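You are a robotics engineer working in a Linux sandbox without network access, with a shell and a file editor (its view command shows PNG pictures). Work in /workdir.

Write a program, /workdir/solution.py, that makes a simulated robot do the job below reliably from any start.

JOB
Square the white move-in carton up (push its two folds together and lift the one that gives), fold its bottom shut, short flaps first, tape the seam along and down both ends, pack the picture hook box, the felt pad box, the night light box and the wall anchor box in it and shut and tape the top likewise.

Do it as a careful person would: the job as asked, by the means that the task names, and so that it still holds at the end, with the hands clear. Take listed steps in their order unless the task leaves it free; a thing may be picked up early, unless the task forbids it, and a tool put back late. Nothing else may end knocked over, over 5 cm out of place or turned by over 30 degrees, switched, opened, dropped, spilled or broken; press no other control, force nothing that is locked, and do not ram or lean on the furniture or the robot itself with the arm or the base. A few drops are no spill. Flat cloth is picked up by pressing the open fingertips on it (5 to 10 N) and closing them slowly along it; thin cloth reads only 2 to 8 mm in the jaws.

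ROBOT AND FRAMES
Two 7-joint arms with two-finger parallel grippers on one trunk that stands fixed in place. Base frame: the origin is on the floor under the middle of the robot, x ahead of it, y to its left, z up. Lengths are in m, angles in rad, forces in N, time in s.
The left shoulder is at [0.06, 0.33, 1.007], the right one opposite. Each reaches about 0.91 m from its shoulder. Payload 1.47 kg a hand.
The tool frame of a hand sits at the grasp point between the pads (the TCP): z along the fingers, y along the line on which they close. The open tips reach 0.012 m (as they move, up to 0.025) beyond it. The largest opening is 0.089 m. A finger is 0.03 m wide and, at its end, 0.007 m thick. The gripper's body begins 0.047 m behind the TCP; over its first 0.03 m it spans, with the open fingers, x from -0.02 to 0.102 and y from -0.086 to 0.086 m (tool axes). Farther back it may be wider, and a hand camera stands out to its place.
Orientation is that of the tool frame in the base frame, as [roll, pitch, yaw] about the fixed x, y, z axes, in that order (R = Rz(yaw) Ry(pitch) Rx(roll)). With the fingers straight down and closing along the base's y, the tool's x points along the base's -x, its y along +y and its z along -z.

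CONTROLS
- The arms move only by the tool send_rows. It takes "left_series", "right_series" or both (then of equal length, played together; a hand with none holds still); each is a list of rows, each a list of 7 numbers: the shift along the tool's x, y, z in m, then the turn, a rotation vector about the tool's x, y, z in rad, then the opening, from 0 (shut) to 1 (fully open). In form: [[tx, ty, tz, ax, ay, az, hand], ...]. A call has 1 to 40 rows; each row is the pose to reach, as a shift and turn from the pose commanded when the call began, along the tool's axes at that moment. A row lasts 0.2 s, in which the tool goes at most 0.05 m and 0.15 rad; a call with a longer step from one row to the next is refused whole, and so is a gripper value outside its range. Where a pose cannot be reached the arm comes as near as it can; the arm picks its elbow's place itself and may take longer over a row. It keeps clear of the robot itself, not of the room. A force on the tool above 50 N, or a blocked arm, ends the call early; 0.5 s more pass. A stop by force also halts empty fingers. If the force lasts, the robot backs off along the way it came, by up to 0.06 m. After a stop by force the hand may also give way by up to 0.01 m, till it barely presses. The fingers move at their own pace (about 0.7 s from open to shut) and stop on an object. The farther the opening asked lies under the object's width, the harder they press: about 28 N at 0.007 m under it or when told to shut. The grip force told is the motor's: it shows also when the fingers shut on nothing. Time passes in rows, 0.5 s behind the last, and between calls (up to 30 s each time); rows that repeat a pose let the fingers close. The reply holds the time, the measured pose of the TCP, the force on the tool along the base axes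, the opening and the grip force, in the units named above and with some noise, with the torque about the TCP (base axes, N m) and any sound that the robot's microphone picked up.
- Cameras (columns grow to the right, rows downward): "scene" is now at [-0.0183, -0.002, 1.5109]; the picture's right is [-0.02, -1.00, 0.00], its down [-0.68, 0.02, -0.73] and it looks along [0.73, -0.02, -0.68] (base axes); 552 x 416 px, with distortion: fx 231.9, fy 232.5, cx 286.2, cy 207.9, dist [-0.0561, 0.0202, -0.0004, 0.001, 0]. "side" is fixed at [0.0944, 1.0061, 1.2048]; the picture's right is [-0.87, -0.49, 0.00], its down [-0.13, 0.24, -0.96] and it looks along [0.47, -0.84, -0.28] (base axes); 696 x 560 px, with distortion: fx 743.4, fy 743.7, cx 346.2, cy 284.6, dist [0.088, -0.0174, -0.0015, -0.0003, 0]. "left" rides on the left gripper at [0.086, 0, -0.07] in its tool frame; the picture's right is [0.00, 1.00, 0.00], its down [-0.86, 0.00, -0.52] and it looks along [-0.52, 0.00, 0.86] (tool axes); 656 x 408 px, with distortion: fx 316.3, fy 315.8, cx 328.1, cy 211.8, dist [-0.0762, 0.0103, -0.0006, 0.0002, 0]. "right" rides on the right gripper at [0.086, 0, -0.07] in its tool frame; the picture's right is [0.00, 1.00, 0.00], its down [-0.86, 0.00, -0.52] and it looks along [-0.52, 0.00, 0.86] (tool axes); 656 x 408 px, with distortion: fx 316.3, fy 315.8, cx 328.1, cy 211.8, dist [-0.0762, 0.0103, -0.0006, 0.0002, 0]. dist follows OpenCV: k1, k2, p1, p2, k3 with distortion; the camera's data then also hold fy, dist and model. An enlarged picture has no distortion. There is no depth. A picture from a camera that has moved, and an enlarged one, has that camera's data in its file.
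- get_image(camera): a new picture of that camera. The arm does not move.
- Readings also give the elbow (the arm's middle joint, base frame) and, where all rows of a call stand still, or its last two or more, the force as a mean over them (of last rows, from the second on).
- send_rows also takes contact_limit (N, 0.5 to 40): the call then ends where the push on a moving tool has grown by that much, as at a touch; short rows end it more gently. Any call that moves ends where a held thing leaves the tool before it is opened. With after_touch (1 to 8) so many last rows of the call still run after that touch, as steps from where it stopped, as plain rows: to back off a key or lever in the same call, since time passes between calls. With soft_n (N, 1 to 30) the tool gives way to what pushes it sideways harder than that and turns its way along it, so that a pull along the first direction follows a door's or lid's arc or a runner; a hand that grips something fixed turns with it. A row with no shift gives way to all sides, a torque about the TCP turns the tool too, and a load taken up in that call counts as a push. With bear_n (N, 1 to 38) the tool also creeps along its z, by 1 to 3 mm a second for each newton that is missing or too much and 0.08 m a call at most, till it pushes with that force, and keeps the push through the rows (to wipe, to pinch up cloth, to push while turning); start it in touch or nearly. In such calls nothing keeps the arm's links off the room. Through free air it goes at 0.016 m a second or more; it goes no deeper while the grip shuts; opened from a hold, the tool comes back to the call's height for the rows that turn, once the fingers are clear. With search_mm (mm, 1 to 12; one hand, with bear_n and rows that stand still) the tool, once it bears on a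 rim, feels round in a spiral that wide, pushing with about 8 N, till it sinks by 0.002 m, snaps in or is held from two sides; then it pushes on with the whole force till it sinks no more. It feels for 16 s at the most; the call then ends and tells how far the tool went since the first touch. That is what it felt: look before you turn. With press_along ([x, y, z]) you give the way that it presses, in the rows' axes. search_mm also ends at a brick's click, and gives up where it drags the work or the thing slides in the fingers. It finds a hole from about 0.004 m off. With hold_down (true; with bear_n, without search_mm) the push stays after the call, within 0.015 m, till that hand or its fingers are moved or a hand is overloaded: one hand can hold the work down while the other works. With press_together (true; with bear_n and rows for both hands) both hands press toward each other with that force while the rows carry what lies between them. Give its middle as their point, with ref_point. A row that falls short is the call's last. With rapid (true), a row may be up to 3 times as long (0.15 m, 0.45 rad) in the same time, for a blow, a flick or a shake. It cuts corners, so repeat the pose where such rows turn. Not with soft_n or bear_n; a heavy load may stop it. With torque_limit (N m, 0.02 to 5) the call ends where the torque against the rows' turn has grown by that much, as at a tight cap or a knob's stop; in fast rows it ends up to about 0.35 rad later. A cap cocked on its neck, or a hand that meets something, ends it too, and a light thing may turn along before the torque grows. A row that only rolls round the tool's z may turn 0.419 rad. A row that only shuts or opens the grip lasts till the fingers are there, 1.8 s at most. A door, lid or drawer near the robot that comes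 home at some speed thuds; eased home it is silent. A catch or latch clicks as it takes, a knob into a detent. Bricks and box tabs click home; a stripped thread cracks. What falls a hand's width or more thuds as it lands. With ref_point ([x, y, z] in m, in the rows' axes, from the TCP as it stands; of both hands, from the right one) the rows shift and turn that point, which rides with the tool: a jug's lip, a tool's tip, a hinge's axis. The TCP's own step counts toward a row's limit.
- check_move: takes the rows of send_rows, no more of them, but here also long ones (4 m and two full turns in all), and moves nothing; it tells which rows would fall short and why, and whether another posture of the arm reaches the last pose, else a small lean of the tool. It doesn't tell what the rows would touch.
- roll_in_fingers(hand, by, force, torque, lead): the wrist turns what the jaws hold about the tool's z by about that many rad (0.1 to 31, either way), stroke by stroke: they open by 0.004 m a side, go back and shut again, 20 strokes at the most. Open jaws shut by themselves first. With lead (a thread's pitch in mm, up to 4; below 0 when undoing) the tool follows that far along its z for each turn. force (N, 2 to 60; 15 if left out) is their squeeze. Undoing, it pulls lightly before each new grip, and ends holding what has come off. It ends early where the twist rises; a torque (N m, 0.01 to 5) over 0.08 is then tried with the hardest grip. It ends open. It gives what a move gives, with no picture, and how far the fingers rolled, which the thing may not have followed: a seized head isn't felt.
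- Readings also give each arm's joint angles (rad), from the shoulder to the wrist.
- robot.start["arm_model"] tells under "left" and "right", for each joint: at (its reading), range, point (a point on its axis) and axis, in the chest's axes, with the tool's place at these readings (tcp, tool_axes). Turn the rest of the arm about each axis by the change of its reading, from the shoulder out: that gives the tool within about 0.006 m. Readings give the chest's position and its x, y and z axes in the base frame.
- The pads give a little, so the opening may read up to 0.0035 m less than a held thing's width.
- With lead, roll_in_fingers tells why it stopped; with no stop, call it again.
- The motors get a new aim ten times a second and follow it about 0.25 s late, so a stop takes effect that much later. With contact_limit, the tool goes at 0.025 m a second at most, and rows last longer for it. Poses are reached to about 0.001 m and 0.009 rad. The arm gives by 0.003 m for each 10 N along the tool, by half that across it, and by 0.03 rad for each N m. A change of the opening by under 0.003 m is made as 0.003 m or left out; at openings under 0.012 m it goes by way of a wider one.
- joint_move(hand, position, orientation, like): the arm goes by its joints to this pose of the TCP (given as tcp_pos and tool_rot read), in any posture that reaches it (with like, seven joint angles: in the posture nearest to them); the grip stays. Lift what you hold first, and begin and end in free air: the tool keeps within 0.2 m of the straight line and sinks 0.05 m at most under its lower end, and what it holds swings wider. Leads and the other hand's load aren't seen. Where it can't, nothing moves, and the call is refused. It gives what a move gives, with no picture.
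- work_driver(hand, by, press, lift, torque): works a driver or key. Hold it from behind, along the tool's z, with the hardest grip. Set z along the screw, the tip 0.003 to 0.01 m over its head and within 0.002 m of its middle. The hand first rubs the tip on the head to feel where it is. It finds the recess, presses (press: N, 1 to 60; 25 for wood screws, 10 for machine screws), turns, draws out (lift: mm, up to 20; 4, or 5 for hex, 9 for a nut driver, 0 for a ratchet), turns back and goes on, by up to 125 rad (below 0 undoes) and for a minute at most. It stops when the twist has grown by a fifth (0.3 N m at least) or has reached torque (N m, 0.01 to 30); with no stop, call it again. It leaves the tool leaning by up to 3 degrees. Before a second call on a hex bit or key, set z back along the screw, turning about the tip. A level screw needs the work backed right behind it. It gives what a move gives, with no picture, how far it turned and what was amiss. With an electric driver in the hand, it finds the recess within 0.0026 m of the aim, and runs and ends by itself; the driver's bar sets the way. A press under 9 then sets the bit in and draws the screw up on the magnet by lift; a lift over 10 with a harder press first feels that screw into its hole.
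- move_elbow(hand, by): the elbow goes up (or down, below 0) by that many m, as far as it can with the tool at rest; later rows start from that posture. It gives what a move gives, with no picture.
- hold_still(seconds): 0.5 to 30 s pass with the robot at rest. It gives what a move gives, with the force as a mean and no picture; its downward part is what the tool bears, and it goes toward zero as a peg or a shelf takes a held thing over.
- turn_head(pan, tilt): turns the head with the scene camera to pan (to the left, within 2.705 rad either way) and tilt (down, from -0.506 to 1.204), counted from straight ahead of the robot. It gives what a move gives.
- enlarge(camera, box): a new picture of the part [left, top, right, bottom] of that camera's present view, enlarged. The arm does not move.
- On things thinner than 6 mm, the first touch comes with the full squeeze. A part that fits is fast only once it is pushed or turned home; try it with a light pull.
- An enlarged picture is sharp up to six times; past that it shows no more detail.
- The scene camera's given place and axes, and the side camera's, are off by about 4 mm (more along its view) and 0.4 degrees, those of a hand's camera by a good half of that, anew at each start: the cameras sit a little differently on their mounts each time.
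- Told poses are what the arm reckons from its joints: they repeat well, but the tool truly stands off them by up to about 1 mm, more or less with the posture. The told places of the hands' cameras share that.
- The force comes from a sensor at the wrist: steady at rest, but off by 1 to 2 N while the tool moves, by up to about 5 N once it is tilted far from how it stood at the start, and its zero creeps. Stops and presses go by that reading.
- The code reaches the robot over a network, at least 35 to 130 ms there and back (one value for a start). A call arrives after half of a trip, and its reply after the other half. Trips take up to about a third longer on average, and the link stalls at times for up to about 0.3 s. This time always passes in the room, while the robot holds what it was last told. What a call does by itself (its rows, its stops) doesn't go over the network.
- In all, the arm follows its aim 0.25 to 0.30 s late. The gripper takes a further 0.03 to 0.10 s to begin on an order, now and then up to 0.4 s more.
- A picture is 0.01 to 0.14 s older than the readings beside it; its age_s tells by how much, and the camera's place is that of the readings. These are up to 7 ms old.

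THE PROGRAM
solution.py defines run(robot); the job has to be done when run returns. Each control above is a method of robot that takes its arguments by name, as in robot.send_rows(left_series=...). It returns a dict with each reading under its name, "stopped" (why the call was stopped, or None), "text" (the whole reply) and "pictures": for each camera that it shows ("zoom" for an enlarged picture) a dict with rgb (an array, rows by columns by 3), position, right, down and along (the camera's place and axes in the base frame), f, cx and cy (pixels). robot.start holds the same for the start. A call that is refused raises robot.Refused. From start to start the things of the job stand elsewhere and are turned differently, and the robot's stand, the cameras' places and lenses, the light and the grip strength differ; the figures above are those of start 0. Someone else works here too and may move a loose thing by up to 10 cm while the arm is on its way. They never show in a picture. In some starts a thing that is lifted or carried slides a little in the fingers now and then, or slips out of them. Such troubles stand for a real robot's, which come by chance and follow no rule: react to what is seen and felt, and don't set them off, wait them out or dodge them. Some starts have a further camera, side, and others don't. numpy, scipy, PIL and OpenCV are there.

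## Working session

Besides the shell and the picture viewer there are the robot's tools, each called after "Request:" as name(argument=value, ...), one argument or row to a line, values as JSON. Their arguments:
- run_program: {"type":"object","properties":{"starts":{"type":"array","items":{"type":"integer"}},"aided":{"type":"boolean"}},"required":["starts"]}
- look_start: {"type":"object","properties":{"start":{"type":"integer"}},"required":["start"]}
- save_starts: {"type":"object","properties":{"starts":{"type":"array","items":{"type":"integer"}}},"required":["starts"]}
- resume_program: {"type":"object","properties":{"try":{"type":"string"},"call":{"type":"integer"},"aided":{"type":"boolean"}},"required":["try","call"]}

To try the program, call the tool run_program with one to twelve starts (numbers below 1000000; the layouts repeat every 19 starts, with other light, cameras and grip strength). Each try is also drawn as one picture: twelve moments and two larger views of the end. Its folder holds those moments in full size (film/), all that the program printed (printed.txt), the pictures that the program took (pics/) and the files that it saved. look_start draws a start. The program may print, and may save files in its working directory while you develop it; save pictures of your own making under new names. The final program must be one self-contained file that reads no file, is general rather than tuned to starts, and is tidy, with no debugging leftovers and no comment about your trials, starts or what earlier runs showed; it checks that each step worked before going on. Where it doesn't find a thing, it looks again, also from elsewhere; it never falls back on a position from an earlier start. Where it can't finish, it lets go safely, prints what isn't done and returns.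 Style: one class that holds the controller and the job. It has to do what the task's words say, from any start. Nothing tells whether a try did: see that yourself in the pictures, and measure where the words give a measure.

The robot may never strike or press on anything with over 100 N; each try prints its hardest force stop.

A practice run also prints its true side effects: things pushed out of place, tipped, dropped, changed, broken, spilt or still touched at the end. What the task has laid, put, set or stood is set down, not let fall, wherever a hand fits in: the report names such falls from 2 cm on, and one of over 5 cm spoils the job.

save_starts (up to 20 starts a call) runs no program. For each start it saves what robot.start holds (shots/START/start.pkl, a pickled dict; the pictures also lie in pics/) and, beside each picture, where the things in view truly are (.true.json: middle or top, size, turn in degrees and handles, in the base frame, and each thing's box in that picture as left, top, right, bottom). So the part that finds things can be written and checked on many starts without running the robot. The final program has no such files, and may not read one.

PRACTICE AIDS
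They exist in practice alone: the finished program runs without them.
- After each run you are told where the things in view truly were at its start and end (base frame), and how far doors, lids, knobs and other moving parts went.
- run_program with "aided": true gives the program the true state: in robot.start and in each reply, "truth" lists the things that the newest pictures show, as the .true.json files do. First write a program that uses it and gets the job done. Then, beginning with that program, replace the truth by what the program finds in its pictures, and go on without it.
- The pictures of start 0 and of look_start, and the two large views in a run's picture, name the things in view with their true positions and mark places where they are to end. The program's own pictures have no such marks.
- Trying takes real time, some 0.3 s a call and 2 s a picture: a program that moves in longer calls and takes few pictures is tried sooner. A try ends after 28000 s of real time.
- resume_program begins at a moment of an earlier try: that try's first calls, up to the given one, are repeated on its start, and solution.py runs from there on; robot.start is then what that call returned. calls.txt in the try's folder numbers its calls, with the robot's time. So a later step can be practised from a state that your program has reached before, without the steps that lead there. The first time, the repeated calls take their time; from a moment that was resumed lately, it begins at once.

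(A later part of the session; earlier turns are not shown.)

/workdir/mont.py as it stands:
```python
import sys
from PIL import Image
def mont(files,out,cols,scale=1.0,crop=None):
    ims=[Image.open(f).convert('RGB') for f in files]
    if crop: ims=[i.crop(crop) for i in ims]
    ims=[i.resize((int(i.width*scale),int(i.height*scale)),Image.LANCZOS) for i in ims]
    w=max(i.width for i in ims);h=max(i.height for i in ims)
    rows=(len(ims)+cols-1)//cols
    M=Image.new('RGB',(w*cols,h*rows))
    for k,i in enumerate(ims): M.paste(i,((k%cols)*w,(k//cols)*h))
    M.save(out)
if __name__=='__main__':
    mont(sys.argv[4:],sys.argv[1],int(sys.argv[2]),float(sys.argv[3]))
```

```bash
cd /workdir; cat a.sh l.sh p.sh; G='===|!!|where|File|note|found|Error' W=170 ./a.sh
```

```text
#!/bin/bash
# a.sh [run-number] : l.sh for every start of a run
n=${1:-$(ls /workdir/runs | sort | tail -1 | cut -c1-3)}
for d in $(ls /workdir/runs | grep "^$n" | sort -V); do d2=/workdir/runs/$d; echo "## $d"
sed -n "/${S:-.}/,\$p" $d2/log.txt | grep -E "${G:-.}" | ( [ -n "$A" ] && cat || grep -vE '^[0-9]+ ([LR][-0-9.,]+ F-?[01]\.[0-9],-?[01]\.[0-9],-?[01]\.[0-9] )*\| $' ) | sed -E 's/stopped in row ([0-9]+) \((.).* hand\): the held thing left.*measured one/LEFT-TOOL \2/' | cut -c1-${W:-230} | tail -${N:-100}; done
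#!/bin/bash
# l.sh [run-number] : log of a run (N= tail lines, G= grep, A=1 all lines, S=start regex)
d=$(ls -d /workdir/runs/${1:-}* | sort | tail -1); echo $d
sed -n "/${S:-.}/,\$p" $d/log.txt | grep -E "${G:-.}" | ( [ -n "$A" ] && cat || grep -vE '^[0-9]+ ([LR][-0-9.,]+ F-?[01]\.[0-9],-?[01]\.[0-9],-?[01]\.[0-9] )*\| $' ) | sed -E 's/stopped in row ([0-9]+) \((.).* hand\): the held thing left.*measured one/LEFT-TOOL \2/' | cut -c1-${W:-230} | tail -${N:-100}
#!/bin/bash
# p.sh cols scale files-regex [run] : montage of pictures of the newest run -> v/a.png
d=$(ls -d /workdir/runs/${4:-}* | sort | tail -1)
f=$(ls $d/*.png $d/pics/*.png | grep -E "$3" | tail -${N:-12})
python3 /workdir/mont.py /workdir/v/a.png $1 $2 $f && echo $f | tr ' ' '\n' | xargs -n1 basename | tr '\n' ' '
## 071_start4
=== s00 call 0 t=0 carton None L-0.6,0.1,-0.1,1.8,0.0,1.3,2.5 R1.4,-0.6,-0.8,2.1,-0.4,1.5,-2.4
=== s01 call 14 t=19 carton (0.5923,-0.3194,-120.1) L-0.6,-0.1,-0.1,1.8,-0.0,1.4,-0.8 R-0.7,-0.1,-0.1,1.8,0.0,1.4,-0.8
  found 2 (0.5938,-0.3164,-119.9) lw=2 
  found 2 (0.5187,-0.2679,-122.2) lw=2 
!! Trouble: the fold does not give
  where attempt:1562 square_up:935 lift_fold:971
=== trouble71 call 71 t=140 carton (0.5187,-0.2673,-120.8) L0.3,1.1,0.5,1.1,-0.2,1.0,0.6 R-0.1,0.0,-0.2,2.7,0.8,0.5,-1.0
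  found 2 (0.5381,-0.2252,-120.8) lw=2 
  found 2 (0.5325,-0.2377,-119.9) lw=2 
  found 2 (0.5283,-0.2461,-119.2) lw=2 
  found 2 (0.5228,-0.2581,-118.5) lw=2 
!! Trouble: the carton does not stay square
  where attempt:1562 square_up:936
=== trouble153 call 153 t=369 carton (0.5210,-0.2606,-117.3) L-0.5,1.1,1.2,0.9,-0.1,1.7,0.3 R-0.2,-0.4,-0.1,2.3,0.3,1.2,-0.4
  found 2 (0.5175,-0.2696,-117.8) lw=2 
  found 2 (0.5171,-0.2731,-117.0) lw=2 
!! Trouble: the fold does not give
  where attempt:1562 square_up:935 lift_fold:971
=== trouble195 call 195 t=470 carton (0.5152,-0.2749,-115.6) L0.2,1.0,0.6,1.3,-0.3,0.9,0.7 R-0.4,0.1,-0.0,2.6,0.7,0.6,-1.0
  found 2 (0.5197,-0.2709,-116.8) lw=2 
!! Trouble: the fold does not give
  where attempt:1562 square_up:935 lift_fold:971
=== trouble221 call 221 t=522 carton (0.5178,-0.2734,-115.4) L0.2,1.0,0.6,1.3,-0.3,0.9,0.7 R-0.3,0.1,-0.1,2.6,0.7,0.6,-1.0
File "solution.py", line 935, in square_up File "solution.py", line 971, in lift_fold <run_path>.Trouble: the fold does not give
=== fail call 228 t=539 carton (0.5178,-0.2734,-115.4) L-0.8,-0.1,0.0,1.8,0.0,1.4,-0.8 R-0.5,-0.1,-0.3,1.8,-0.0,1.4,-0.7
## 071_start11
=== s00 call 0 t=0 carton None L0.5,0.1,0.2,1.6,-0.0,1.4,-2.4 R1.1,-0.6,-0.8,2.2,-0.4,1.4,-2.7
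=== s01 call 15 t=21 carton (0.5913,-0.3559,-89.6) L-0.7,-0.1,-0.1,1.8,-0.0,1.4,-0.8 R-0.7,-0.1,-0.1,1.8,-0.0,1.4,-0.8
  found 2 (0.5913,-0.3529,-89.4) lw=2 
  found 90 (0.4624,-0.3727,-90.2) lw=92 
=== s02 call 59 t=116 carton (0.4624,-0.3727,-90.2) L-1.4,1.1,1.9,2.4,-0.4,0.7,0.7 R-0.6,0.0,-0.1,1.9,0.3,1.5,-0.7
  found 90 (0.4624,-0.3732,-90.2) lw=92 
=== s03 call 72 t=151 carton (0.5400,-0.2900,-80.0) L-0.0,0.3,0.9,1.6,0.0,0.9,2.5 R-0.5,0.4,0.1,1.3,0.3,1.7,1.0
  found ((0, 0, 0, 0), 0) (0.5420,-0.2885,-79.3) lw=88 ERR -0,4,-1.3
  found ((0, 0, 0, 0), 4) (0.5480,-0.2880,-10.2) lw=83 ERR -2,4,-0.2
=== s04 call 84 t=180 carton (0.5480,-0.2880,-10.2) L-0.6,-0.1,-0.1,1.8,-0.0,1.4,-0.8 R-0.8,-0.1,0.0,1.8,0.0,1.4,-0.8
  found ((0, 0, 0, 0), 4) (0.5480,-0.2880,-10.2) lw=83 ERR -2,4,-0.2
=== s05 call 101 t=230 carton (0.5480,-0.2880,-10.2) L0.6,0.6,0.7,1.2,-0.6,1.2,-1.9 R-0.4,0.3,0.5,1.5,-0.1,1.1,0.3
  found ((0, None, 0, None), 0) (0.5380,-0.2860,-11.4) lw=88 ERR -1,4,-0.4
=== s06 call 111 t=268 carton (0.5380,-0.2860,-11.4) L0.6,0.7,0.8,1.1,-0.7,1.2,-2.0 R-0.4,0.1,0.5,1.8,0.0,1.0,0.2
  found ((0, None, 0, None), 0) (0.5375,-0.2860,-11.2) lw=87 ERR -0,3,-0.2
  found ((None, None, None, None), 0) (0.5425,-0.2845,-11.9) lw=87 ERR 2,3,0.1
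!! Trouble: the tape gun hangs askew in the hand
  where attempt:1562 seal:1525 lay_tape:1469 check_hold:775 find_roll:770
=== trouble152 call 152 t=351 carton (0.5425,-0.2845,-11.9) L0.7,0.8,0.6,1.2,-0.9,1.1,1.3 R-1.0,0.6,0.4,1.3,1.2,2.0,1.2
  found ((None, None, None, None), 0) (0.5390,-0.2855,-10.7) lw=87 ERR -1,2,1.3
  found ((None, None, None, None), 0) (0.5420,-0.2830,-11.9) lw=87 ERR 2,4,0.1
  note slip (-0.0055,0.0000,5.9)
  note slip (0.0038,0.0000,2.3)
!! Trouble: the tape gun hangs askew in the hand
  where attempt:1562 seal:1525 lay_tape:1491 check_hold:775 find_roll:770
=== trouble229 call 229 t=489 carton (0.5420,-0.2830,-11.9) L0.1,1.0,1.1,1.3,-0.4,0.9,0.7 R-0.8,0.3,0.4,1.8,1.3,1.6,1.1
  found ((None, None, None, None), 0) (0.5390,-0.2825,-11.4) lw=87 ERR -1,3,0.6
  found ((None, None, None, None), 0) (0.5410,-0.2795,-12.2) lw=87 ERR 0,4,-0.2
  note slip (-0.0004,0.0000,-0.3)
  note slip (-0.0047,0.0000,6.0)
!! Trouble: no tape comes off on the far wall
  where attempt:1562 seal:1525 lay_tape:1479 listen:1465
=== trouble291 call 291 t=616 carton (0.5410,-0.2795,-12.2) L0.7,0.8,0.6,1.2,-0.9,1.1,1.3 R-0.6,0.6,0.3,1.4,1.3,1.6,1.1
  found ((None, None, None, None), 0) (0.5405,-0.2795,-13.1) lw=87 ERR 0,1,-1.1
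!! Trouble: the tape gun is not to be seen
  where attempt:1562 seal:1523 take_gun:1425 find_gun:755
=== trouble341 call 341 t=717 carton (0.5405,-0.2795,-13.1) L-0.7,-0.1,-0.0,1.8,-0.0,1.4,-0.8 R-0.9,-0.1,0.2,1.8,0.0,1.4,-0.8
File "solution.py", line 1523, in seal File "solution.py", line 1425, in take_gun File "solution.py", line 755, in find_gun <run_path>.Trouble: the tape gun is not to be 
=== fail call 341 t=717 carton (0.5405,-0.2795,-13.1) L-0.7,-0.1,-0.0,1.8,-0.0,1.4,-0.8 R-0.9,-0.1,0.2,1.8,0.0,1.4,-0.8
## 071_start15
=== s00 call 0 t=0 carton None L0.5,-0.1,0.0,1.9,0.0,1.3,-2.6 R1.3,-0.7,-0.8,2.2,-0.5,1.5,-2.4
=== s01 call 15 t=21 carton (0.7089,-0.2724,89.7) L-0.6,-0.1,-0.1,1.8,-0.0,1.4,-0.8 R-0.7,-0.1,-0.1,1.8,-0.0,1.4,-0.8
  found 2 (0.7079,-0.2764,90.0) lw=2 
  found 90 (0.5545,-0.2370,91.5) lw=92 
=== s02 call 65 t=115 carton (0.5545,-0.2370,91.5) L0.4,0.3,0.3,1.6,0.2,1.0,0.6 R-0.9,0.8,0.1,0.9,0.5,2.2,-0.7
  found 98 (0.5545,-0.2230,91.0) lw=92 
=== s03 call 80 t=161 carton (0.6300,-0.1800,-80.0) L-0.2,0.4,0.7,1.5,0.1,1.0,2.2 R-0.6,0.1,0.4,2.0,1.0,0.8,0.4
  found ((0, 0, 0, 0), -4) (0.6305,-0.1790,-82.1) lw=92 ERR -1,-1,-2.1
  found ((0, 0, 0, 0), 8) (0.6385,-0.1705,-17.8) lw=83 ERR -3,-1,0.2
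=== s04 call 92 t=188 carton (0.6385,-0.1705,-17.8) L-0.8,-0.1,0.0,1.8,0.0,1.4,-0.8 R-0.8,-0.1,-0.0,1.8,-0.0,1.4,-0.8
  found ((0, 0, 0, 0), 8) (0.6390,-0.1705,-17.8) lw=83 ERR -3,-1,0.2
=== s05 call 109 t=236 carton (0.6390,-0.1705,-17.8) L0.2,0.3,0.8,1.6,-0.3,1.0,-2.4 R0.0,0.7,0.3,0.9,-0.2,1.3,0.6
  found ((0, None, 0, None), 0) (0.6267,-0.1671,-18.1) lw=87 ERR -5,-4,-0.1
=== s06 call 120 t=274 carton (0.6267,-0.1671,-18.1) L0.2,0.5,0.7,1.5,-0.4,1.0,-2.4 R-0.1,0.4,0.4,1.4,-0.2,1.1,0.7
  found ((None, None, None, None), 0) (0.6227,-0.1691,-18.8) lw=87 ERR -5,-7,-0.8
  found ((None, None, None, None), 0) (0.6252,-0.1726,-17.6) lw=87 ERR -4,-4,0.4
  note slip (-0.0003,0.0000,-0.8)
  note slip (-0.0003,0.0000,-0.7)
  note slip (0.0004,0.0000,-0.9)
  found ((None, None, None, None), 0) (0.6247,-0.1706,-16.9) lw=87 ERR -4,-3,0.1
=== s07 call 218 t=450 carton (0.6247,-0.1706,-16.9) L-0.8,-0.1,0.1,1.8,0.0,1.4,-0.8 R-0.7,-0.1,-0.0,1.8,0.0,1.4,-0.8
  found 0.866 (0.6247,-0.1706,-16.9) lw=87 ERR -4,-3,0.1
  found 0.85175 (0.6155,-0.1665,-11.6) lw=87 ERR -80,71,89.4
=== s08 call 242 t=507 carton (0.6100,-0.1600,-10.0) L0.1,0.7,0.5,1.2,0.2,1.2,1.8 R-0.6,0.2,0.5,1.9,0.4,1.1,1.5
  found ((0, 0, 0, 0), 0) (0.6030,-0.1555,-11.7) lw=87 ERR -6,-2,0.3
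=== s09 call 261 t=560 carton (0.6030,-0.1555,-11.7) L-0.8,-0.1,0.0,1.8,0.0,1.4,-0.8 R-0.8,-0.1,0.1,1.8,0.0,1.4,-0.8
  found ((None, 0, None, 0), 0) (0.6020,-0.1575,-11.2) lw=87 ERR -8,-2,-0.2
  found ((None, 0, None, 0), 0) (0.6045,-0.1575,-11.2) lw=87 ERR -5,-1,-0.2
  note inside picture hook box 0.6353189493433397
=== s10 call 284 t=608 carton (0.6045,-0.1575,-11.2) L-0.6,-0.1,-0.2,1.8,-0.0,1.4,-0.7 R-0.8,-0.1,0.1,1.8,0.0,1.4,-0.8
  found ((None, 0, None, 0), 0) (0.6050,-0.1580,-11.2) lw=87 ERR -5,-2,-0.2
  found ((None, 0, None, 0), 0) (0.6055,-0.1580,-11.2) lw=87 ERR -4,-2,-0.2
  note inside felt pad box 0.5312500000000001
=== s11 call 307 t=650 carton (0.6055,-0.1580,-11.2) L-0.5,-0.1,-0.3,1.8,-0.0,1.4,-0.7 R-0.8,-0.1,0.1,1.8,0.0,1.4,-0.8
  found ((None, 0, None, 0), 0) (0.6060,-0.1580,-11.2) lw=87 ERR -4,-2,-0.2
  found ((None, 0, None, 0), 0) (0.6060,-0.1575,-11.2) lw=87 ERR -4,-1,-0.2
  note inside night light box 0.5872252747252746
=== s12 call 331 t=696 carton (0.6060,-0.1575,-11.2) L-0.7,-0.1,-0.1,1.8,-0.0,1.4,-0.8 R-0.8,-0.1,0.1,1.8,0.0,1.4,-0.8
  found ((None, 0, None, 0), 0) (0.6065,-0.1575,-11.2) lw=87 ERR -3,-1,-0.2
  found ((None, 0, None, 0), 0) (0.6045,-0.1575,-11.2) lw=87 ERR -5,-1,-0.2
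  note inside wall anchor box 0.5872499999999999
=== s13 call 354 t=739 carton (0.6045,-0.1575,-11.2) L-0.5,-0.1,-0.2,1.8,-0.0,1.4,-0.7 R-0.8,-0.1,0.1,1.8,0.0,1.4,-0.8
  found ((None, 0, None, 0), 0) (0.6045,-0.1575,-11.2) lw=87 ERR -5,-1,-0.2
  found ((None, None, None, None), 0) (0.6060,-0.1610,-13.6) lw=87 ERR -3,-4,-0.6
  note slip (-0.0003,0.0000,0.2)
  note slip (-0.0008,0.0000,0.7)
  note slip (0.0001,0.0000,0.7)
  found ((None, None, None, None), 0) (0.6080,-0.1600,-12.4) lw=87 ERR -4,-2,0.6
=== end call 474 t=955 carton (0.6080,-0.1600,-12.4) L-0.6,-0.1,-0.2,1.8,-0.0,1.4,-0.7 R-0.7,-0.1,-0.1,1.8,-0.0,1.4,-0.8
## 071_start18
=== s00 call 0 t=0 carton None L-0.6,-0.3,-0.0,2.0,-0.0,1.4,2.5 R1.9,-0.7,-1.5,1.8,-0.7,1.4,-2.6
=== s01 call 14 t=19 carton (0.6773,-0.2486,-83.5) L-0.4,-0.1,-0.3,1.8,-0.0,1.4,-0.7 R-0.7,-0.1,-0.0,1.8,-0.0,1.4,-0.8
  found 2 (0.6763,-0.2461,-82.6) lw=2 
  found 98 (0.6796,-0.2607,-83.2) lw=92 
=== s02 call 35 t=77 carton (0.6796,-0.2607,-83.2) L-1.2,0.4,1.3,1.9,0.6,1.0,-0.2 R-0.4,0.7,0.2,0.9,0.2,1.6,-0.2
  found 90 (0.6766,-0.2437,-83.2) lw=92 
=== s03 call 47 t=110 carton (0.6200,-0.1700,-95.0) L0.0,0.6,0.6,1.2,0.2,1.3,1.9 R-0.3,0.2,0.1,1.6,0.4,1.4,1.4
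  found ((0, 0, 0, 0), 0) (0.6200,-0.1680,-95.2) lw=90 ERR 1,-1,-0.2
  found ((0, 0, 0, 0), 8) (0.6320,-0.1705,-14.2) lw=82 ERR -1,2,-0.2
=== s04 call 58 t=137 carton (0.6320,-0.1705,-14.2) L-0.8,-0.1,0.0,1.8,0.0,1.4,-0.8 R-0.9,-0.1,0.1,1.8,0.0,1.4,-0.8
  found ((0, 0, 0, 0), 8) (0.6315,-0.1705,-14.2) lw=82 ERR -2,1,-0.2
=== s05 call 75 t=186 carton (0.6315,-0.1705,-14.2) L0.2,0.3,0.7,1.6,-0.4,1.0,-2.3 R-0.1,0.7,0.5,0.9,-0.3,1.3,0.6
  found ((0, None, 0, None), 0) (0.6185,-0.1685,-14.0) lw=88 ERR -4,2,0.0
=== s06 call 85 t=224 carton (0.6185,-0.1685,-14.0) L0.3,0.5,0.7,1.5,-0.5,1.0,-2.3 R-0.2,0.5,0.6,1.4,-0.3,1.1,0.6
  found ((0, None, 0, None), 0) (0.6175,-0.1695,-14.2) lw=88 ERR -3,2,-0.2
  found ((None, None, None, None), 0) (0.6210,-0.1730,-14.5) lw=87 ERR -1,1,-0.5
  note slip (-0.0003,0.0000,-0.8)
  note slip (-0.0015,0.0000,0.8)
  note slip (-0.0003,0.0000,-0.2)
  found ((None, None, None, None), 0) (0.6235,-0.1715,-13.7) lw=87 ERR -0,0,-0.7
=== s07 call 194 t=408 carton (0.6235,-0.1715,-13.7) L-0.8,-0.1,-0.0,1.8,0.0,1.4,-0.8 R-1.0,-0.1,0.2,1.8,0.0,1.4,-0.8
  found 0.866 (0.6235,-0.1715,-13.7) lw=87 ERR -0,0,-0.7
  found 0.85175 (0.6155,-0.1630,-10.7) lw=87 ERR 72,-80,-89.7
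=== s08 call 216 t=458 carton (0.6100,-0.1600,-10.0) L0.1,0.7,0.5,1.2,0.2,1.2,1.8 R-0.6,0.2,0.5,1.9,0.4,1.1,1.5
  found ((0, 0, 0, 0), 0) (0.6070,-0.1590,-10.0) lw=87 ERR -2,2,1.0
=== s09 call 235 t=511 carton (0.6070,-0.1590,-10.0) L-0.8,-0.1,0.0,1.8,0.0,1.4,-0.8 R-0.9,-0.1,0.1,1.8,0.0,1.4,-0.8
  found ((None, 0, None, 0), 0) (0.6040,-0.1615,-9.8) lw=87 ERR -5,2,0.2
  found ((None, 0, None, 0), 0) (0.6095,-0.1625,-9.8) lw=87 ERR 1,2,0.2
  note inside picture hook box 0.6416510318949344
=== s10 call 258 t=557 carton (0.6095,-0.1625,-9.8) L-0.7,-0.1,-0.1,1.8,-0.0,1.4,-0.8 R-0.9,-0.1,0.1,1.8,0.0,1.4,-0.8
  found ((None, 0, None, 0), 0) (0.6090,-0.1625,-10.0) lw=87 ERR 0,2,0.0
  found ((None, 0, None, 0), 0) (0.6100,-0.1625,-10.0) lw=87 ERR 1,2,0.0
  note inside felt pad box 0.5178571428571429
=== s11 call 281 t=602 carton (0.6100,-0.1625,-10.0) L-0.7,-0.1,-0.0,1.8,-0.0,1.4,-0.8 R-0.9,-0.1,0.1,1.8,0.0,1.4,-0.8
  found ((None, 0, None, 0), 0) (0.6095,-0.1625,-9.8) lw=87 ERR 1,2,0.2
  found ((None, 0, None, 0), 0) (0.6095,-0.1625,-9.8) lw=87 ERR 1,2,0.2
  note inside night light box 0.5625
=== s12 call 304 t=646 carton (0.6095,-0.1625,-9.8) L-0.7,-0.1,-0.1,1.8,-0.0,1.4,-0.8 R-0.9,-0.1,0.1,1.8,0.0,1.4,-0.8
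  found ((None, 0, None, 0), 0) (0.6095,-0.1630,-10.0) lw=87 ERR 1,2,0.0
  found ((None, 0, None, 0), 0) (0.6095,-0.1625,-10.0) lw=87 ERR 1,2,0.0
  note inside wall anchor box 0.59175
=== s13 call 327 t=691 carton (0.6095,-0.1625,-10.0) L-0.6,-0.1,-0.1,1.8,-0.0,1.4,-0.8 R-0.9,-0.1,0.1,1.8,0.0,1.4,-0.8
  found ((None, 0, None, 0), 0) (0.6085,-0.1625,-10.0) lw=87 ERR -0,2,0.0
!! Trouble: the carton does not stand as it should
  where attempt:1562 seal:1524 find_carton:706 find_shape:1648 find_shape:690
=== trouble388 call 388 t=798 carton (0.6085,-0.1625,-10.0) L0.9,0.6,-0.0,1.6,-0.5,0.6,1.1 R-0.5,0.9,0.3,1.3,-0.3,1.0,-0.2
File "solution.py", line 1524, in seal File "solution.py", line 706, in find_carton File "solution.py", line 1648, in find_shape File "solution.py", line 690, in find_sha
=== fail call 397 t=820 carton (0.6085,-0.1625,-10.0) L-0.7,-0.1,-0.0,1.8,-0.0,1.4,-0.8 R-0.3,1.0,0.3,0.4,-0.2,1.8,-0.3
```

View /workdir/runs/071_start15/film.png

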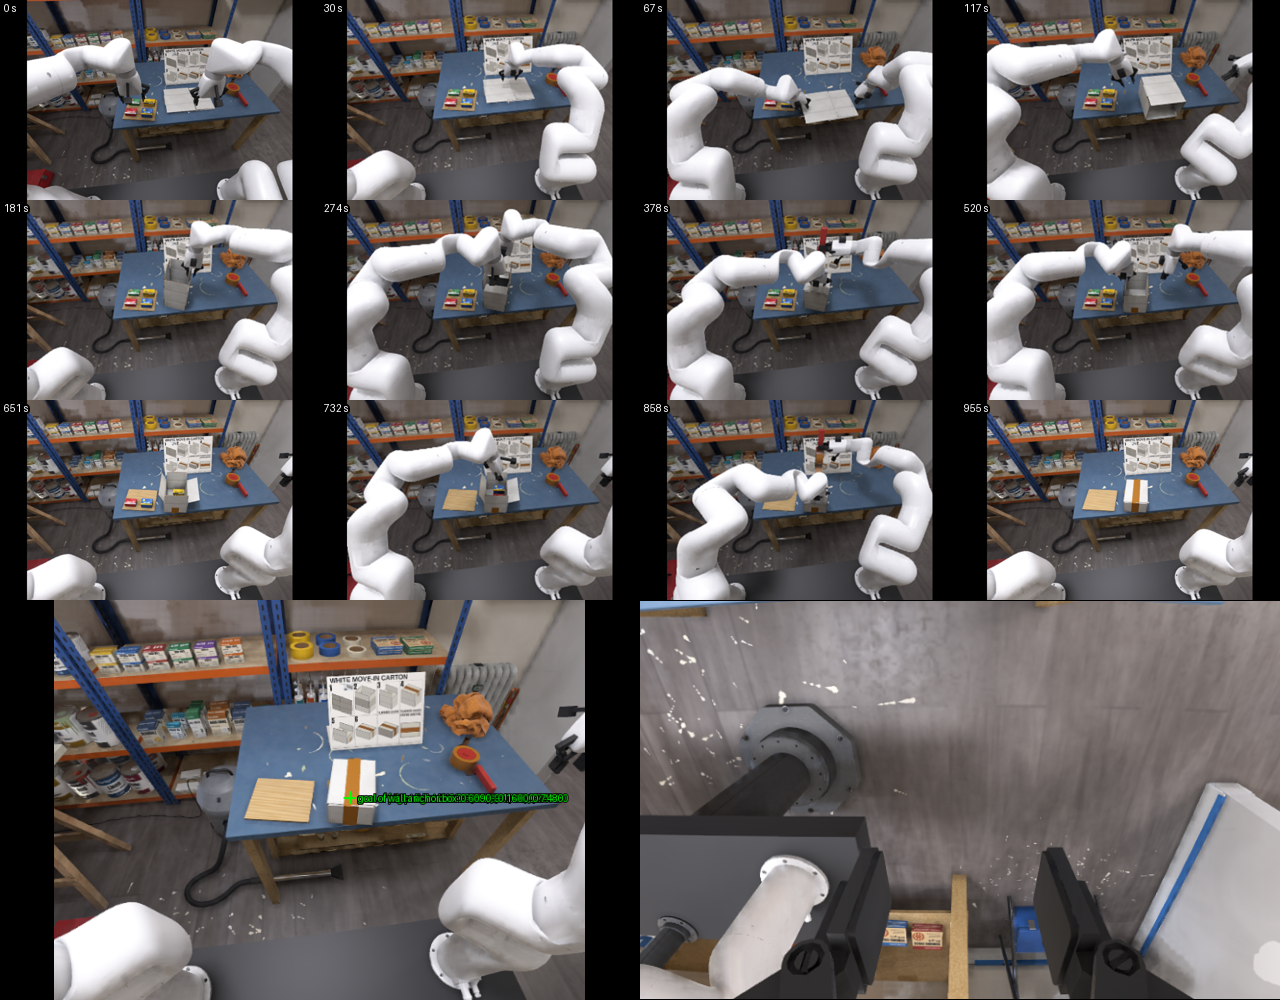

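```bash
cd /workdir; N=95 W=200 S='=== s01' ./l.sh 071_start4 | head -5; sed -n '/=== s01/,/trouble71/p' runs/071_start4/log.txt | cut -c1-190 | grep -v '| $' | head -70
```

```text
/workdir/runs/071_start4
  fit 87 (0.5258,-0.2486,-118.0) -> (0.5368,-0.2331,-119.1) seen 0.25 0.2s
  fit 88 (0.5258,-0.2486,-118.0) -> (0.5308,-0.2451,-118.3) seen 0.27 0.2s
  found 2 (0.5228,-0.2581,-118.5) lw=2 
  fit 89 (0.5228,-0.2581,-118.5) -> (0.5210,-0.2606,-117.3) seen 0.96 0.2s
=== s01 call 14 t=19 carton (0.5923,-0.3194,-120.1) L-0.6,-0.1,-0.1,1.8,-0.0,1.4,-0.8 R-0.7,-0.1,-0.1,1.8,0.0,1.4,-0.8
  fit 5 (0.5923,-0.3194,-120.1) -> (0.5938,-0.3164,-119.9) seen 0.95 0.2s
  fit 6 (0.5923,-0.3194,-120.1) -> (0.5728,-0.3059,-121.8) seen 0.47 0.2s
  fit 7 (0.5923,-0.3194,-120.1) -> (0.5883,-0.3199,-119.9) seen 0.41 0.2s
  fit 8 (0.5923,-0.3194,-120.1) -> (0.5883,-0.3184,-120.3) seen 0.42 0.2s
  fit 9 (0.5923,-0.3194,-120.1) -> (0.5898,-0.3179,-121.2) seen 0.34 0.2s
  fit 10 (0.5923,-0.3194,-120.1) -> (0.6003,-0.3209,-118.6) seen 0.40 0.2s
  fit 11 (0.5923,-0.3194,-120.1) -> (0.5858,-0.3454,-120.7) seen 0.29 0.2s
  fit 12 (0.5923,-0.3194,-120.1) -> (0.5923,-0.3329,-117.6) seen 0.32 0.2s
  fit 13 (0.5923,-0.3194,-120.1) -> (0.5813,-0.3394,-119.7) seen 0.26 0.2s
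  fit 14 (0.5923,-0.3194,-120.1) -> (0.6018,-0.3039,-119.8) seen 0.29 0.2s
  found 2 (0.5938,-0.3164,-119.9) lw=2 
  fit 15 (0.5938,-0.3164,-119.9) -> (0.5913,-0.3189,-118.3) seen 0.98 0.4s
  spot (0.5913,-0.3189,-118.3) -> (0.5213,-0.2689,-118.3) room 0.061 foot 0.028 reach [0.047 0.159 0.229 0.243 0.027 0.08 ]
  fit 16 (0.5913,-0.3189,-118.3) -> (0.5926,-0.3196,-118.5) seen 0.96 0.2s
23 R0.592,-0.319,0.767 F3.1,-0.4,-7.6 | C=0.629,-0.256,0.742/-120/0
24 R0.523,-0.269,0.766 F-2.5,1.6,-5.4 | C=0.568,-0.211,0.742/-122/0
25 R0.520,-0.268,0.782 F0.0,-0.4,0.3 | C=0.566,-0.211,0.742/-122/0
  fit 17 (0.5213,-0.2689,-118.5) -> (0.5276,-0.2721,-120.7) seen 0.95 0.2s
  spot (0.5276,-0.2721,-120.7) -> (0.5176,-0.2621,-120.7) room 0.063 foot 0.021 reach [0.042 0.141 0.224 0.239 0.019 0.073]
  fit 18 (0.5276,-0.2721,-120.7) -> (0.5269,-0.2721,-120.9) seen 0.91 0.2s
33 R0.518,-0.261,0.766 F-1.7,1.7,-4.7 | C=0.561,-0.203,0.742/-123/0
34 R0.516,-0.260,0.784 F0.3,0.0,0.1 | C=0.560,-0.202,0.742/-123/0
  fit 19 (0.5176,-0.2621,-120.9) -> (0.5207,-0.2639,-121.3) seen 0.95 0.2s
  spot (0.5207,-0.2639,-121.3) -> (0.5207,-0.2539,-121.3) room 0.072 foot 0.024 reach [0.041 0.137 0.226 0.243 0.017 0.074]
37 L0.587,-0.019,0.970 F0.2,0.0,0.0 R0.402,-0.439,0.970 F0.5,-0.6,0.1 | boar=0.663,0.220,0.744/109/0
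38 L0.610,-0.083,0.936 F0.1,-0.1,0.2 R0.404,-0.420,0.949 F0.0,-0.3,0.1 | leaf=0.921,-0.139,0.873/-90/0
  fit 20 (0.5207,-0.2639,-121.3) -> (0.5207,-0.2633,-121.3) seen 0.94 0.2s
45 L0.605,-0.097,0.771 F-2.9,-5.4,-7.2 R0.415,-0.407,0.779 F4.5,8.8,-0.6 w0.0517 | C=0.561,-0.202,0.742/-123/0
46 L0.602,-0.100,0.771 F-1.1,-1.8,-6.7 R0.426,-0.387,0.843 F-0.2,-0.3,0.0 | C=0.559,-0.205,0.742/-123/0
48 L0.614,-0.077,0.800 F0.3,-0.4,-0.1 R0.504,-0.257,0.901 F-0.1,0.1,-0.3 | C=0.557,-0.206,0.742/-122/0
  fit 21 (0.5207,-0.2639,-121.3) -> (0.5187,-0.2679,-122.2) seen 0.89 0.3s
  fit 22 (0.5207,-0.2639,-121.3) -> (0.5032,-0.2569,-123.9) seen 0.47 0.2s
  fit 23 (0.5207,-0.2639,-121.3) -> (0.5202,-0.2759,-119.6) seen 0.33 0.2s
  fit 24 (0.5207,-0.2639,-121.3) -> (0.5177,-0.2689,-122.4) seen 0.36 0.2s
  fit 25 (0.5207,-0.2639,-121.3) -> (0.5187,-0.2679,-122.2) seen 0.32 0.2s
  fit 26 (0.5207,-0.2639,-121.3) -> (0.5162,-0.2709,-122.8) seen 0.40 0.2s
  fit 27 (0.5207,-0.2639,-121.3) -> (0.5122,-0.2874,-123.3) seen 0.27 0.2s
  fit 28 (0.5207,-0.2639,-121.3) -> (0.5132,-0.2769,-122.4) seen 0.28 0.2s
  fit 29 (0.5207,-0.2639,-121.3) -> (0.5402,-0.2449,-123.0) seen 0.25 0.2s
  fit 30 (0.5207,-0.2639,-121.3) -> (0.5257,-0.2579,-122.0) seen 0.26 0.2s
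  found 2 (0.5187,-0.2679,-122.2) lw=2 
  fit 31 (0.5187,-0.2679,-122.2) -> (0.5187,-0.2673,-120.8) seen 0.94 0.2s
  spot (0.5187,-0.2673,-120.8) -> (0.5187,-0.2673,-120.8) room 0.059 foot 0.023 reach [0.038 0.144 0.225 0.239 0.016 0.075]
  fit 32 (0.5187,-0.2673,-120.8) -> (0.5187,-0.2673,-120.8) seen 0.94 0.2s
63 L0.603,-0.099,0.771 F-3.6,-7.4,-7.5 R0.414,-0.412,0.778 F5.2,10.3,-0.2 w0.0519 | C=0.558,-0.206,0.742/-122/0
64 L0.605,-0.098,0.773 F-4.2,-8.2,-9.1 R0.423,-0.398,0.844 F6.8,12.4,-2.0 w0.0524 | C=0.564,-0.197,0.761/-122/10
65 L0.605,-0.097,0.774 F-4.2,-9.4,-10.2 R0.427,-0.392,0.853 F6.8,13.5,-2.6 w0.0528 | C=0.567,-0.193,0.764/-122/12
66 L0.606,-0.096,0.775 F-4.9,-11.7,-12.2 R0.431,-0.387,0.861 F7.7,16.4,-2.9 w0.0532 | C=0.569,-0.189,0.767/-122/13
67 L0.608,-0.094,0.776 F-5.3,-14.1,-13.9 R0.435,-0.381,0.871 F8.9,19.7,-4.4 w0.0540 | C=0.572,-0.185,0.769/-122/15
68 L0.609,-0.093,0.777 F-6.4,-16.1,-15.3 R0.440,-0.375,0.879 F10.9,24.1,-6.3 w0.0547 | C=0.575,-0.181,0.772/-121/16
69 L0.612,-0.091,0.779 F-7.9,-18.9,-17.0 R0.446,-0.368,0.885 F12.0,27.1,-6.9 w0.0556 | C=0.578,-0.175,0.774/-121/17
70 L0.614,-0.088,0.781 F-9.3,-22.3,-20.1 R0.451,-0.358,0.892 F13.0,29.0,-7.7 w0.0552 | C=0.583,-0.167,0.776/-121/18
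71 L0.608,-0.091,0.773 F1.1,2.7,-9.7 R0.404,-0.424,0.778 F0.0,-0.2,0.1 | C=0.574,-0.171,0.742/-122/0
!! Trouble: the fold does not give
  where attempt:1562 square_up:935 lift_fold:971
=== trouble71 call 71 t=140 carton (0.5187,-0.2673,-120.8) L0.3,1.1,0.5,1.1,-0.2,1.0,0.6 R-0.1,0.0,-0.2,2.7,0.8,0.5,-1.0
```

View /workdir/runs/071_start4/film.png

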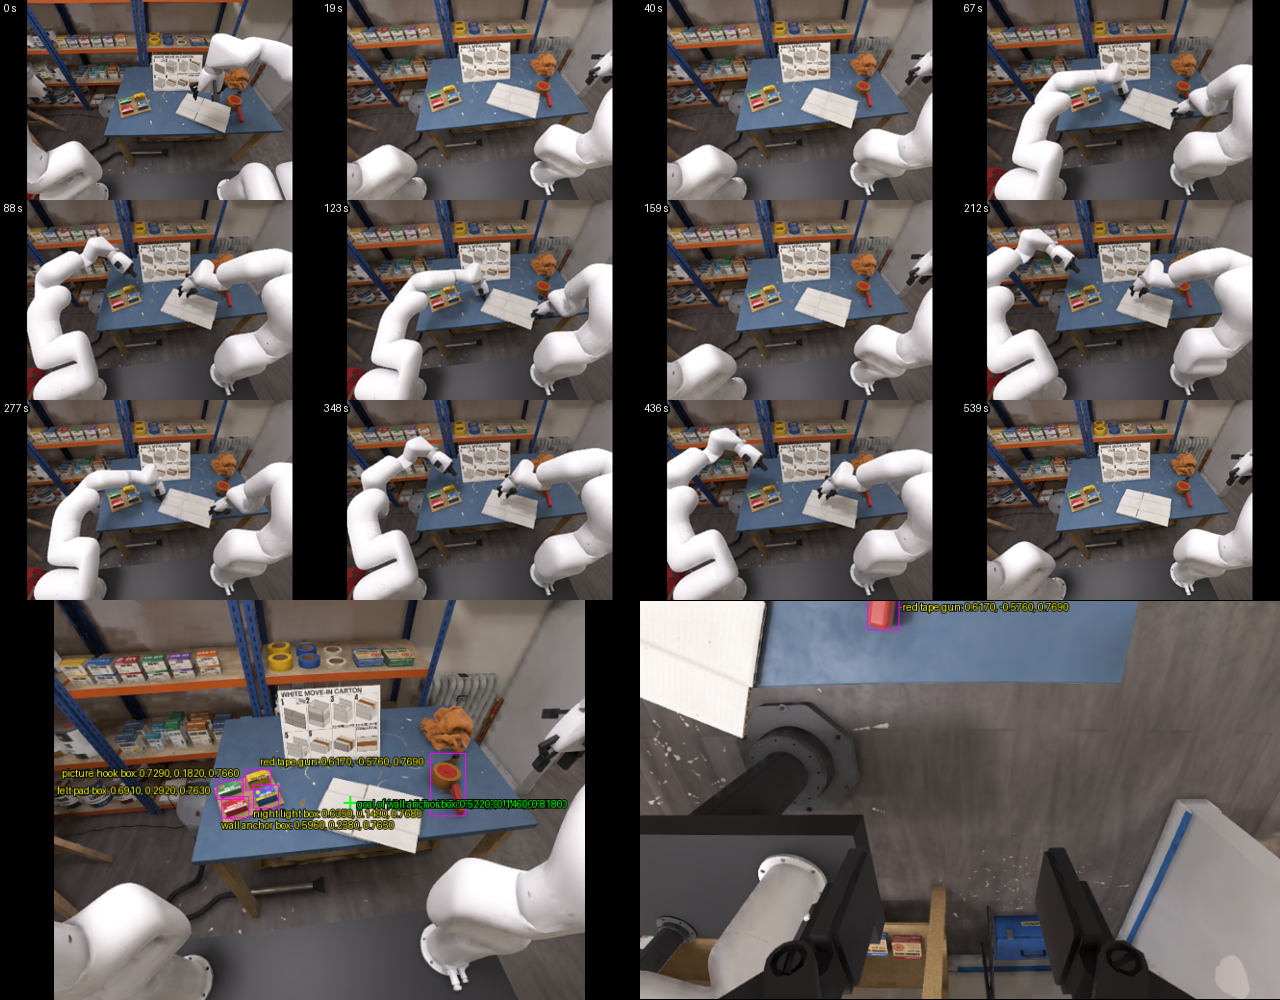

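```bash
cd /workdir; sed -n '/=== s06/,$p' runs/071_start11/log.txt | grep -E 'inhand|fit|!!|heard|note|gun=' | cut -c1-170 | grep -vE 'fit [0-9]+ \(0\.5[34]' | head -80
```

```text
  fit 74 (0.6335,-0.5991,17.2) -> (0.6328,-0.6028,14.6) seen 0.99 0.2s
146 R0.558,-0.648,0.776 F0.0,1.3,0.0 w0.0220 | gun=0.600,-0.618,0.769/14/0
147 get_image | inhand=48,-18,8/0
  fit 75 (0.0000,0.0000,0.0) -> (0.0000,0.0020,0.0) seen 0.67 0.2s
150 R0.540,-0.535,0.999 F-0.1,1.3,3.4 w0.0220 | inhand=46,-18,8/0
151 R0.574,-0.483,1.168 F0.0,1.7,2.8 w0.0220 | inhand=48,-18,8/0
  fit 78 (0.0000,0.0000,0.0) -> (-0.0046,0.0102,0.0) seen 0.44 0.2s
!! Trouble: the tape gun hangs askew in the hand
154 R0.529,-0.554,0.814 F0.4,0.9,4.1 w0.0220 | inhand=46,-18,8/-1
155 R0.559,-0.648,0.776 F0.1,0.2,2.4 w0.0220 | gun=0.600,-0.619,0.769/14/1
156 R0.558,-0.649,0.776 F-0.2,0.7,-0.1 | gun=0.600,-0.619,0.769/14/0
  fit 83 (0.6328,-0.6028,14.6) -> (0.6326,-0.6016,14.4) seen 1.00 0.3s
195 R0.559,-0.647,0.777 F-0.2,0.7,-1.8 w0.0220 | gun=0.600,-0.618,0.769/14/0
196 get_image | inhand=48,-18,8/0
  fit 84 (0.0000,0.0000,0.0) -> (-0.0005,0.0023,0.0) seen 0.71 0.2s
198 enlarge | inhand=46,-20,8/0
199 R0.540,-0.535,0.998 F0.4,1.1,3.3 w0.0220 | inhand=46,-18,8/-1
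200 R0.575,-0.484,1.167 F1.0,1.5,2.5 w0.0220 | inhand=46,-18,8/0
201 get_image | inhand=46,-18,6/0
  fit 87 (0.0000,0.0000,0.0) -> (-0.0061,0.0087,0.0) seen 0.53 0.3s
  note slip (-0.0055,0.0000,5.9)
202 R0.709,-0.326,1.145 F0.2,1.1,2.9 w0.0220 | inhand=46,-16,8/0
203 R0.709,-0.326,1.039 F0.6,1.3,3.1 w0.0220 | inhand=50,-18,10/3
  fit 88 (0.0000,0.0000,0.0) -> (0.0032,0.0048,0.0) seen 0.68 0.2s
  note slip (0.0038,0.0000,2.3)
205 R0.705,-0.325,1.048 F0.2,1.4,2.8 w0.0220 | inhand=52,-16,10/3
208 R0.692,-0.322,1.049 F-2.4,0.7,-0.2 w0.0220 | inhand=50,-18,10/3
211 R0.686,-0.321,1.049 F-5.7,1.6,-0.3 w0.0220 | inhand=50,-16,10/3
212 R0.684,-0.320,1.115 F-2.7,0.6,-2.3 w0.0223 heard: rip, rip | inhand=50,-18,10/3
214 R0.671,-0.317,1.127 F0.2,0.0,0.2 w0.0220 | inhand=52,-18,10/3
215 R0.672,-0.317,1.125 F0.3,0.2,0.0 w0.0220 | inhand=52,-16,10/3
218 R0.671,-0.317,1.124 F-0.8,-0.1,-8.8 w0.0220 | inhand=52,-18,10/3
219 R0.652,-0.312,1.123 F-0.7,0.0,-9.1 w0.0220 heard: rip | inhand=52,-16,10/3
220 R0.652,-0.313,1.123 F-0.1,-0.1,-4.5 w0.0220 | inhand=52,-18,10/3
222 R0.603,-0.303,1.124 F-0.4,-0.3,-6.9 w0.0220 heard: rip | 
223 L0.482,-0.274,0.960 F-0.1,-0.3,-0.1 heard: rip | C=0.521,-0.359,0.866/-12/90 ktf=1 ftf=1
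228 L0.539,-0.210,0.940 F4.0,-2.2,-15.2 | C=0.520,-0.361,0.866/-12/90 ktf=-1 ftf=3 inhand=50,-16,10/3
  fit 89 (0.0000,0.0000,0.0) -> (-0.0004,0.0144,0.0) seen 0.42 0.2s
!! Trouble: the tape gun hangs askew in the hand
231 R0.527,-0.551,0.815 F0.7,-1.2,1.1 w0.0220 heard: snap | inhand=50,-18,14/6
232 R0.555,-0.650,0.777 F0.7,-0.8,-1.8 w0.0220 | gun=0.600,-0.619,0.769/14/0
  fit 94 (0.6328,-0.6028,14.6) -> (0.6319,-0.6032,13.9) seen 1.00 0.2s
275 get_image | inhand=48,-18,8/0
  fit 95 (0.0000,0.0000,0.0) -> (0.0011,0.0006,0.0) seen 0.61 0.2s
278 R0.540,-0.535,0.998 F0.5,0.0,3.3 w0.0220 | inhand=48,-16,6/0
279 R0.573,-0.484,1.168 F0.4,1.5,2.8 w0.0220 | inhand=48,-18,6/0
  fit 98 (0.0000,0.0000,0.0) -> (0.0007,0.0003,0.0) seen 0.66 0.2s
  note slip (-0.0004,0.0000,-0.3)
281 R0.708,-0.324,1.149 F0.0,1.5,3.2 w0.0220 | inhand=48,-18,6/-1
282 R0.708,-0.324,1.044 F0.3,1.6,2.9 w0.0220 | inhand=48,-16,6/-1
  fit 99 (0.0000,0.0000,0.0) -> (-0.0036,0.0071,0.0) seen 0.53 0.2s
  note slip (-0.0047,0.0000,6.0)
284 R0.704,-0.323,1.040 F0.2,1.4,3.3 w0.0220 | inhand=48,-16,6/0
286 R0.696,-0.321,1.040 F-0.1,-0.2,-0.2 w0.0220 | inhand=48,-18,8/0
287 R0.691,-0.320,1.040 F-2.6,0.5,0.0 w0.0220 | inhand=48,-18,6/0
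288 R0.690,-0.320,1.040 F-3.3,0.4,-0.3 w0.0220 | inhand=48,-16,6/0
289 R0.688,-0.320,1.041 F-4.8,0.5,-0.1 w0.0220 | inhand=48,-18,6/-1
290 R0.686,-0.320,1.040 F-6.2,1.3,-0.8 w0.0220 | inhand=48,-18,6/0
!! Trouble: no tape comes off on the far wall
292 R0.683,-0.318,1.117 F-0.9,-0.1,-3.1 w0.0220 | inhand=48,-18,6/-1
293 L0.480,-0.272,0.944 F0.3,-0.9,-1.9 R0.564,-0.503,1.105 F-0.2,-0.6,-4.3 heard: thud stopped in row 11 (right hand): the held thing left the tool; the commanded pose is
294 R0.564,-0.503,1.106 F-0.1,-0.6,-4.3 | gun=0.677,-0.407,0.769/-164/0
  fit 104 (0.6319,-0.6032,13.9) -> (0.6472,-0.6284,19.1) seen 0.06 0.2s
  fit 105 (0.6500,-0.4280,-162.0) -> (0.6451,-0.4288,-172.9) seen 0.43 0.2s
!! Trouble: the tape gun is not to be seen
```

```bash
cd /workdir; sed -n '/=== s13/,$p' runs/071_start18/log.txt | grep -vE '^[0-9]+ ([LR][-0-9.,]+ F-?[01]\.[0-9],-?[01]\.[0-9],-?[01]\.[0-9] )*\| $' | tail -32 | cut -c1-250
```

```text
365 L0.608,-0.127,0.875 F1.5,-1.5,-4.6 R0.603,-0.203,0.891 F0.2,0.0,0.2 stopped in row 4 (right hand): the held thing left the tool; the commanded pose is now the measured one | ktf=84 ltf=89 rtf=90 pad=0.584,-0.178,0.760/-103/5 ligh=0.653,-0.193,0.8
367 R0.575,-0.354,0.968 F0.2,0.0,0.4 | ktf=83
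369 R0.640,-0.270,0.928 F1.2,1.5,0.7 | ftf=4 ligh=0.654,-0.193,0.800/-103/0 hook=0.649,-0.194,0.764/-101/0
370 R0.644,-0.248,0.923 F0.1,1.4,-0.7 | ftf=23
371 R0.647,-0.230,0.909 F-0.2,1.3,-2.6 | ftf=42
372 R0.652,-0.209,0.875 F2.2,3.0,-6.1 | ftf=86 ltf=90 pad=0.584,-0.178,0.759/-103/5
373 L0.612,-0.092,0.934 F0.5,0.8,-0.2 | ktf=50 ftf=87 rtf=89 pad=0.584,-0.178,0.760/-103/5 hook=0.650,-0.194,0.764/-101/0
374 L0.549,-0.152,0.941 F1.6,1.0,-1.5 | ftf=88
375 L0.550,-0.152,0.872 F-1.7,0.3,-5.0 R0.652,-0.209,0.874 F0.3,2.3,-4.5 | ktf=86 rtf=90 pad=0.584,-0.178,0.759/-103/5
376 L0.550,-0.153,0.870 F0.4,-1.3,-8.8 R0.651,-0.208,0.872 F-0.5,1.1,-2.4 | ktf=89 ftf=90
377 L0.550,-0.153,0.870 F0.8,-1.2,-10.5 | ktf=90
378 R0.575,-0.352,0.977 F0.4,0.0,0.2 | anch=0.585,-0.178,0.790/-102/5
379 L0.550,-0.154,0.869 F3.1,-2.8,-15.9 w0.0616 | 
380 R0.701,-0.517,0.938 F0.4,-0.2,0.3 | pad=0.584,-0.178,0.759/-102/5
  fit 125 (0.7838,-0.4902,1.1) -> (0.7816,-0.4881,1.6) seen 1.00 0.2s
385 R0.699,-0.516,0.777 F2.0,0.5,-1.1 w0.0220 | gun=0.744,-0.497,0.769/2/0
386 get_image | inhand=46,-18,8/0
  fit 126 (0.0000,0.0000,0.0) -> (0.0026,-0.0011,0.0) seen 0.79 0.2s
  fit 127 (0.6085,-0.1625,-10.0) -> (0.6085,-0.1630,-11.2) seen 0.55 0.2s
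  fit 128 (0.6085,-0.1625,-10.0) -> (0.6085,-0.1625,-11.3) seen 0.59 0.6s
!! Trouble: the carton does not stand as it should
  where attempt:1562 seal:1524 find_carton:706 find_shape:1648 find_shape:690
=== trouble388 call 388 t=798 carton (0.6085,-0.1625,-10.0) L0.9,0.6,-0.0,1.6,-0.5,0.6,1.1 R-0.5,0.9,0.3,1.3,-0.3,1.0,-0.2
389 R0.697,-0.515,1.033 F0.2,0.3,5.6 w0.0220 right hand out of reach, approached as far as the arm can: row 14 (row 14: the arm is stretched; short by 0.01 m and 0.0 rad) | inhand=44,-18,8/0
390 R0.696,-0.514,1.032 F0.2,0.2,5.8 w0.0220 right hand out of reach, approached as far as the arm can: row 1 (row 1: the arm is stretched; short by 0.004 m and 0.07 rad) | inhand=46,-18,8/0
391 L0.551,-0.156,0.877 F-1.0,0.3,-5.4 | ktf=77 ftf=70 ltf=89 rtf=89 ligh=0.653,-0.193,0.800/-103/0 hook=0.649,-0.194,0.764/-101/0
392 L0.550,-0.151,0.916 F-0.2,0.0,0.2 | ktf=53 ftf=46 ltf=88 pad=0.584,-0.178,0.759/-103/5 hook=0.649,-0.194,0.764/-102/0
395 L0.380,0.640,1.080 F-0.7,-0.3,-0.8 JOINTMOVE | 
396 R0.696,-0.514,1.035 F0.4,0.3,5.4 w0.0220 right hand out of reach, approached as far as the arm can: row 1 (row 1: the arm is stretched; short by 0.008 m and 0.0 rad) | 
397 R0.696,-0.514,1.034 F0.4,0.4,5.4 w0.0220 right hand out of reach, approached as far as the arm can: row 1 (row 1: the arm is stretched; short by 0.005 m and 0.087 rad) | 
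File "solution.py", line 1524, in seal File "solution.py", line 706, in find_carton File "solution.py", line 1648, in find_shape File "solution.py", line 690, in find_shape <run_path>.Trouble: the carton does not stand as it should
=== fail call 397 t=820 carton (0.6085,-0.1625,-10.0) L-0.7,-0.1,-0.0,1.8,-0.0,1.4,-0.8 R-0.3,1.0,0.3,0.4,-0.2,1.8,-0.3
```

```bash
cd /workdir; python3 mont.py v/a.png 3 0.75 runs/071_start11/fit_0{75,78,87,89,99}.png runs/071_start18/fit_127.png
```

```text
(no output)
```

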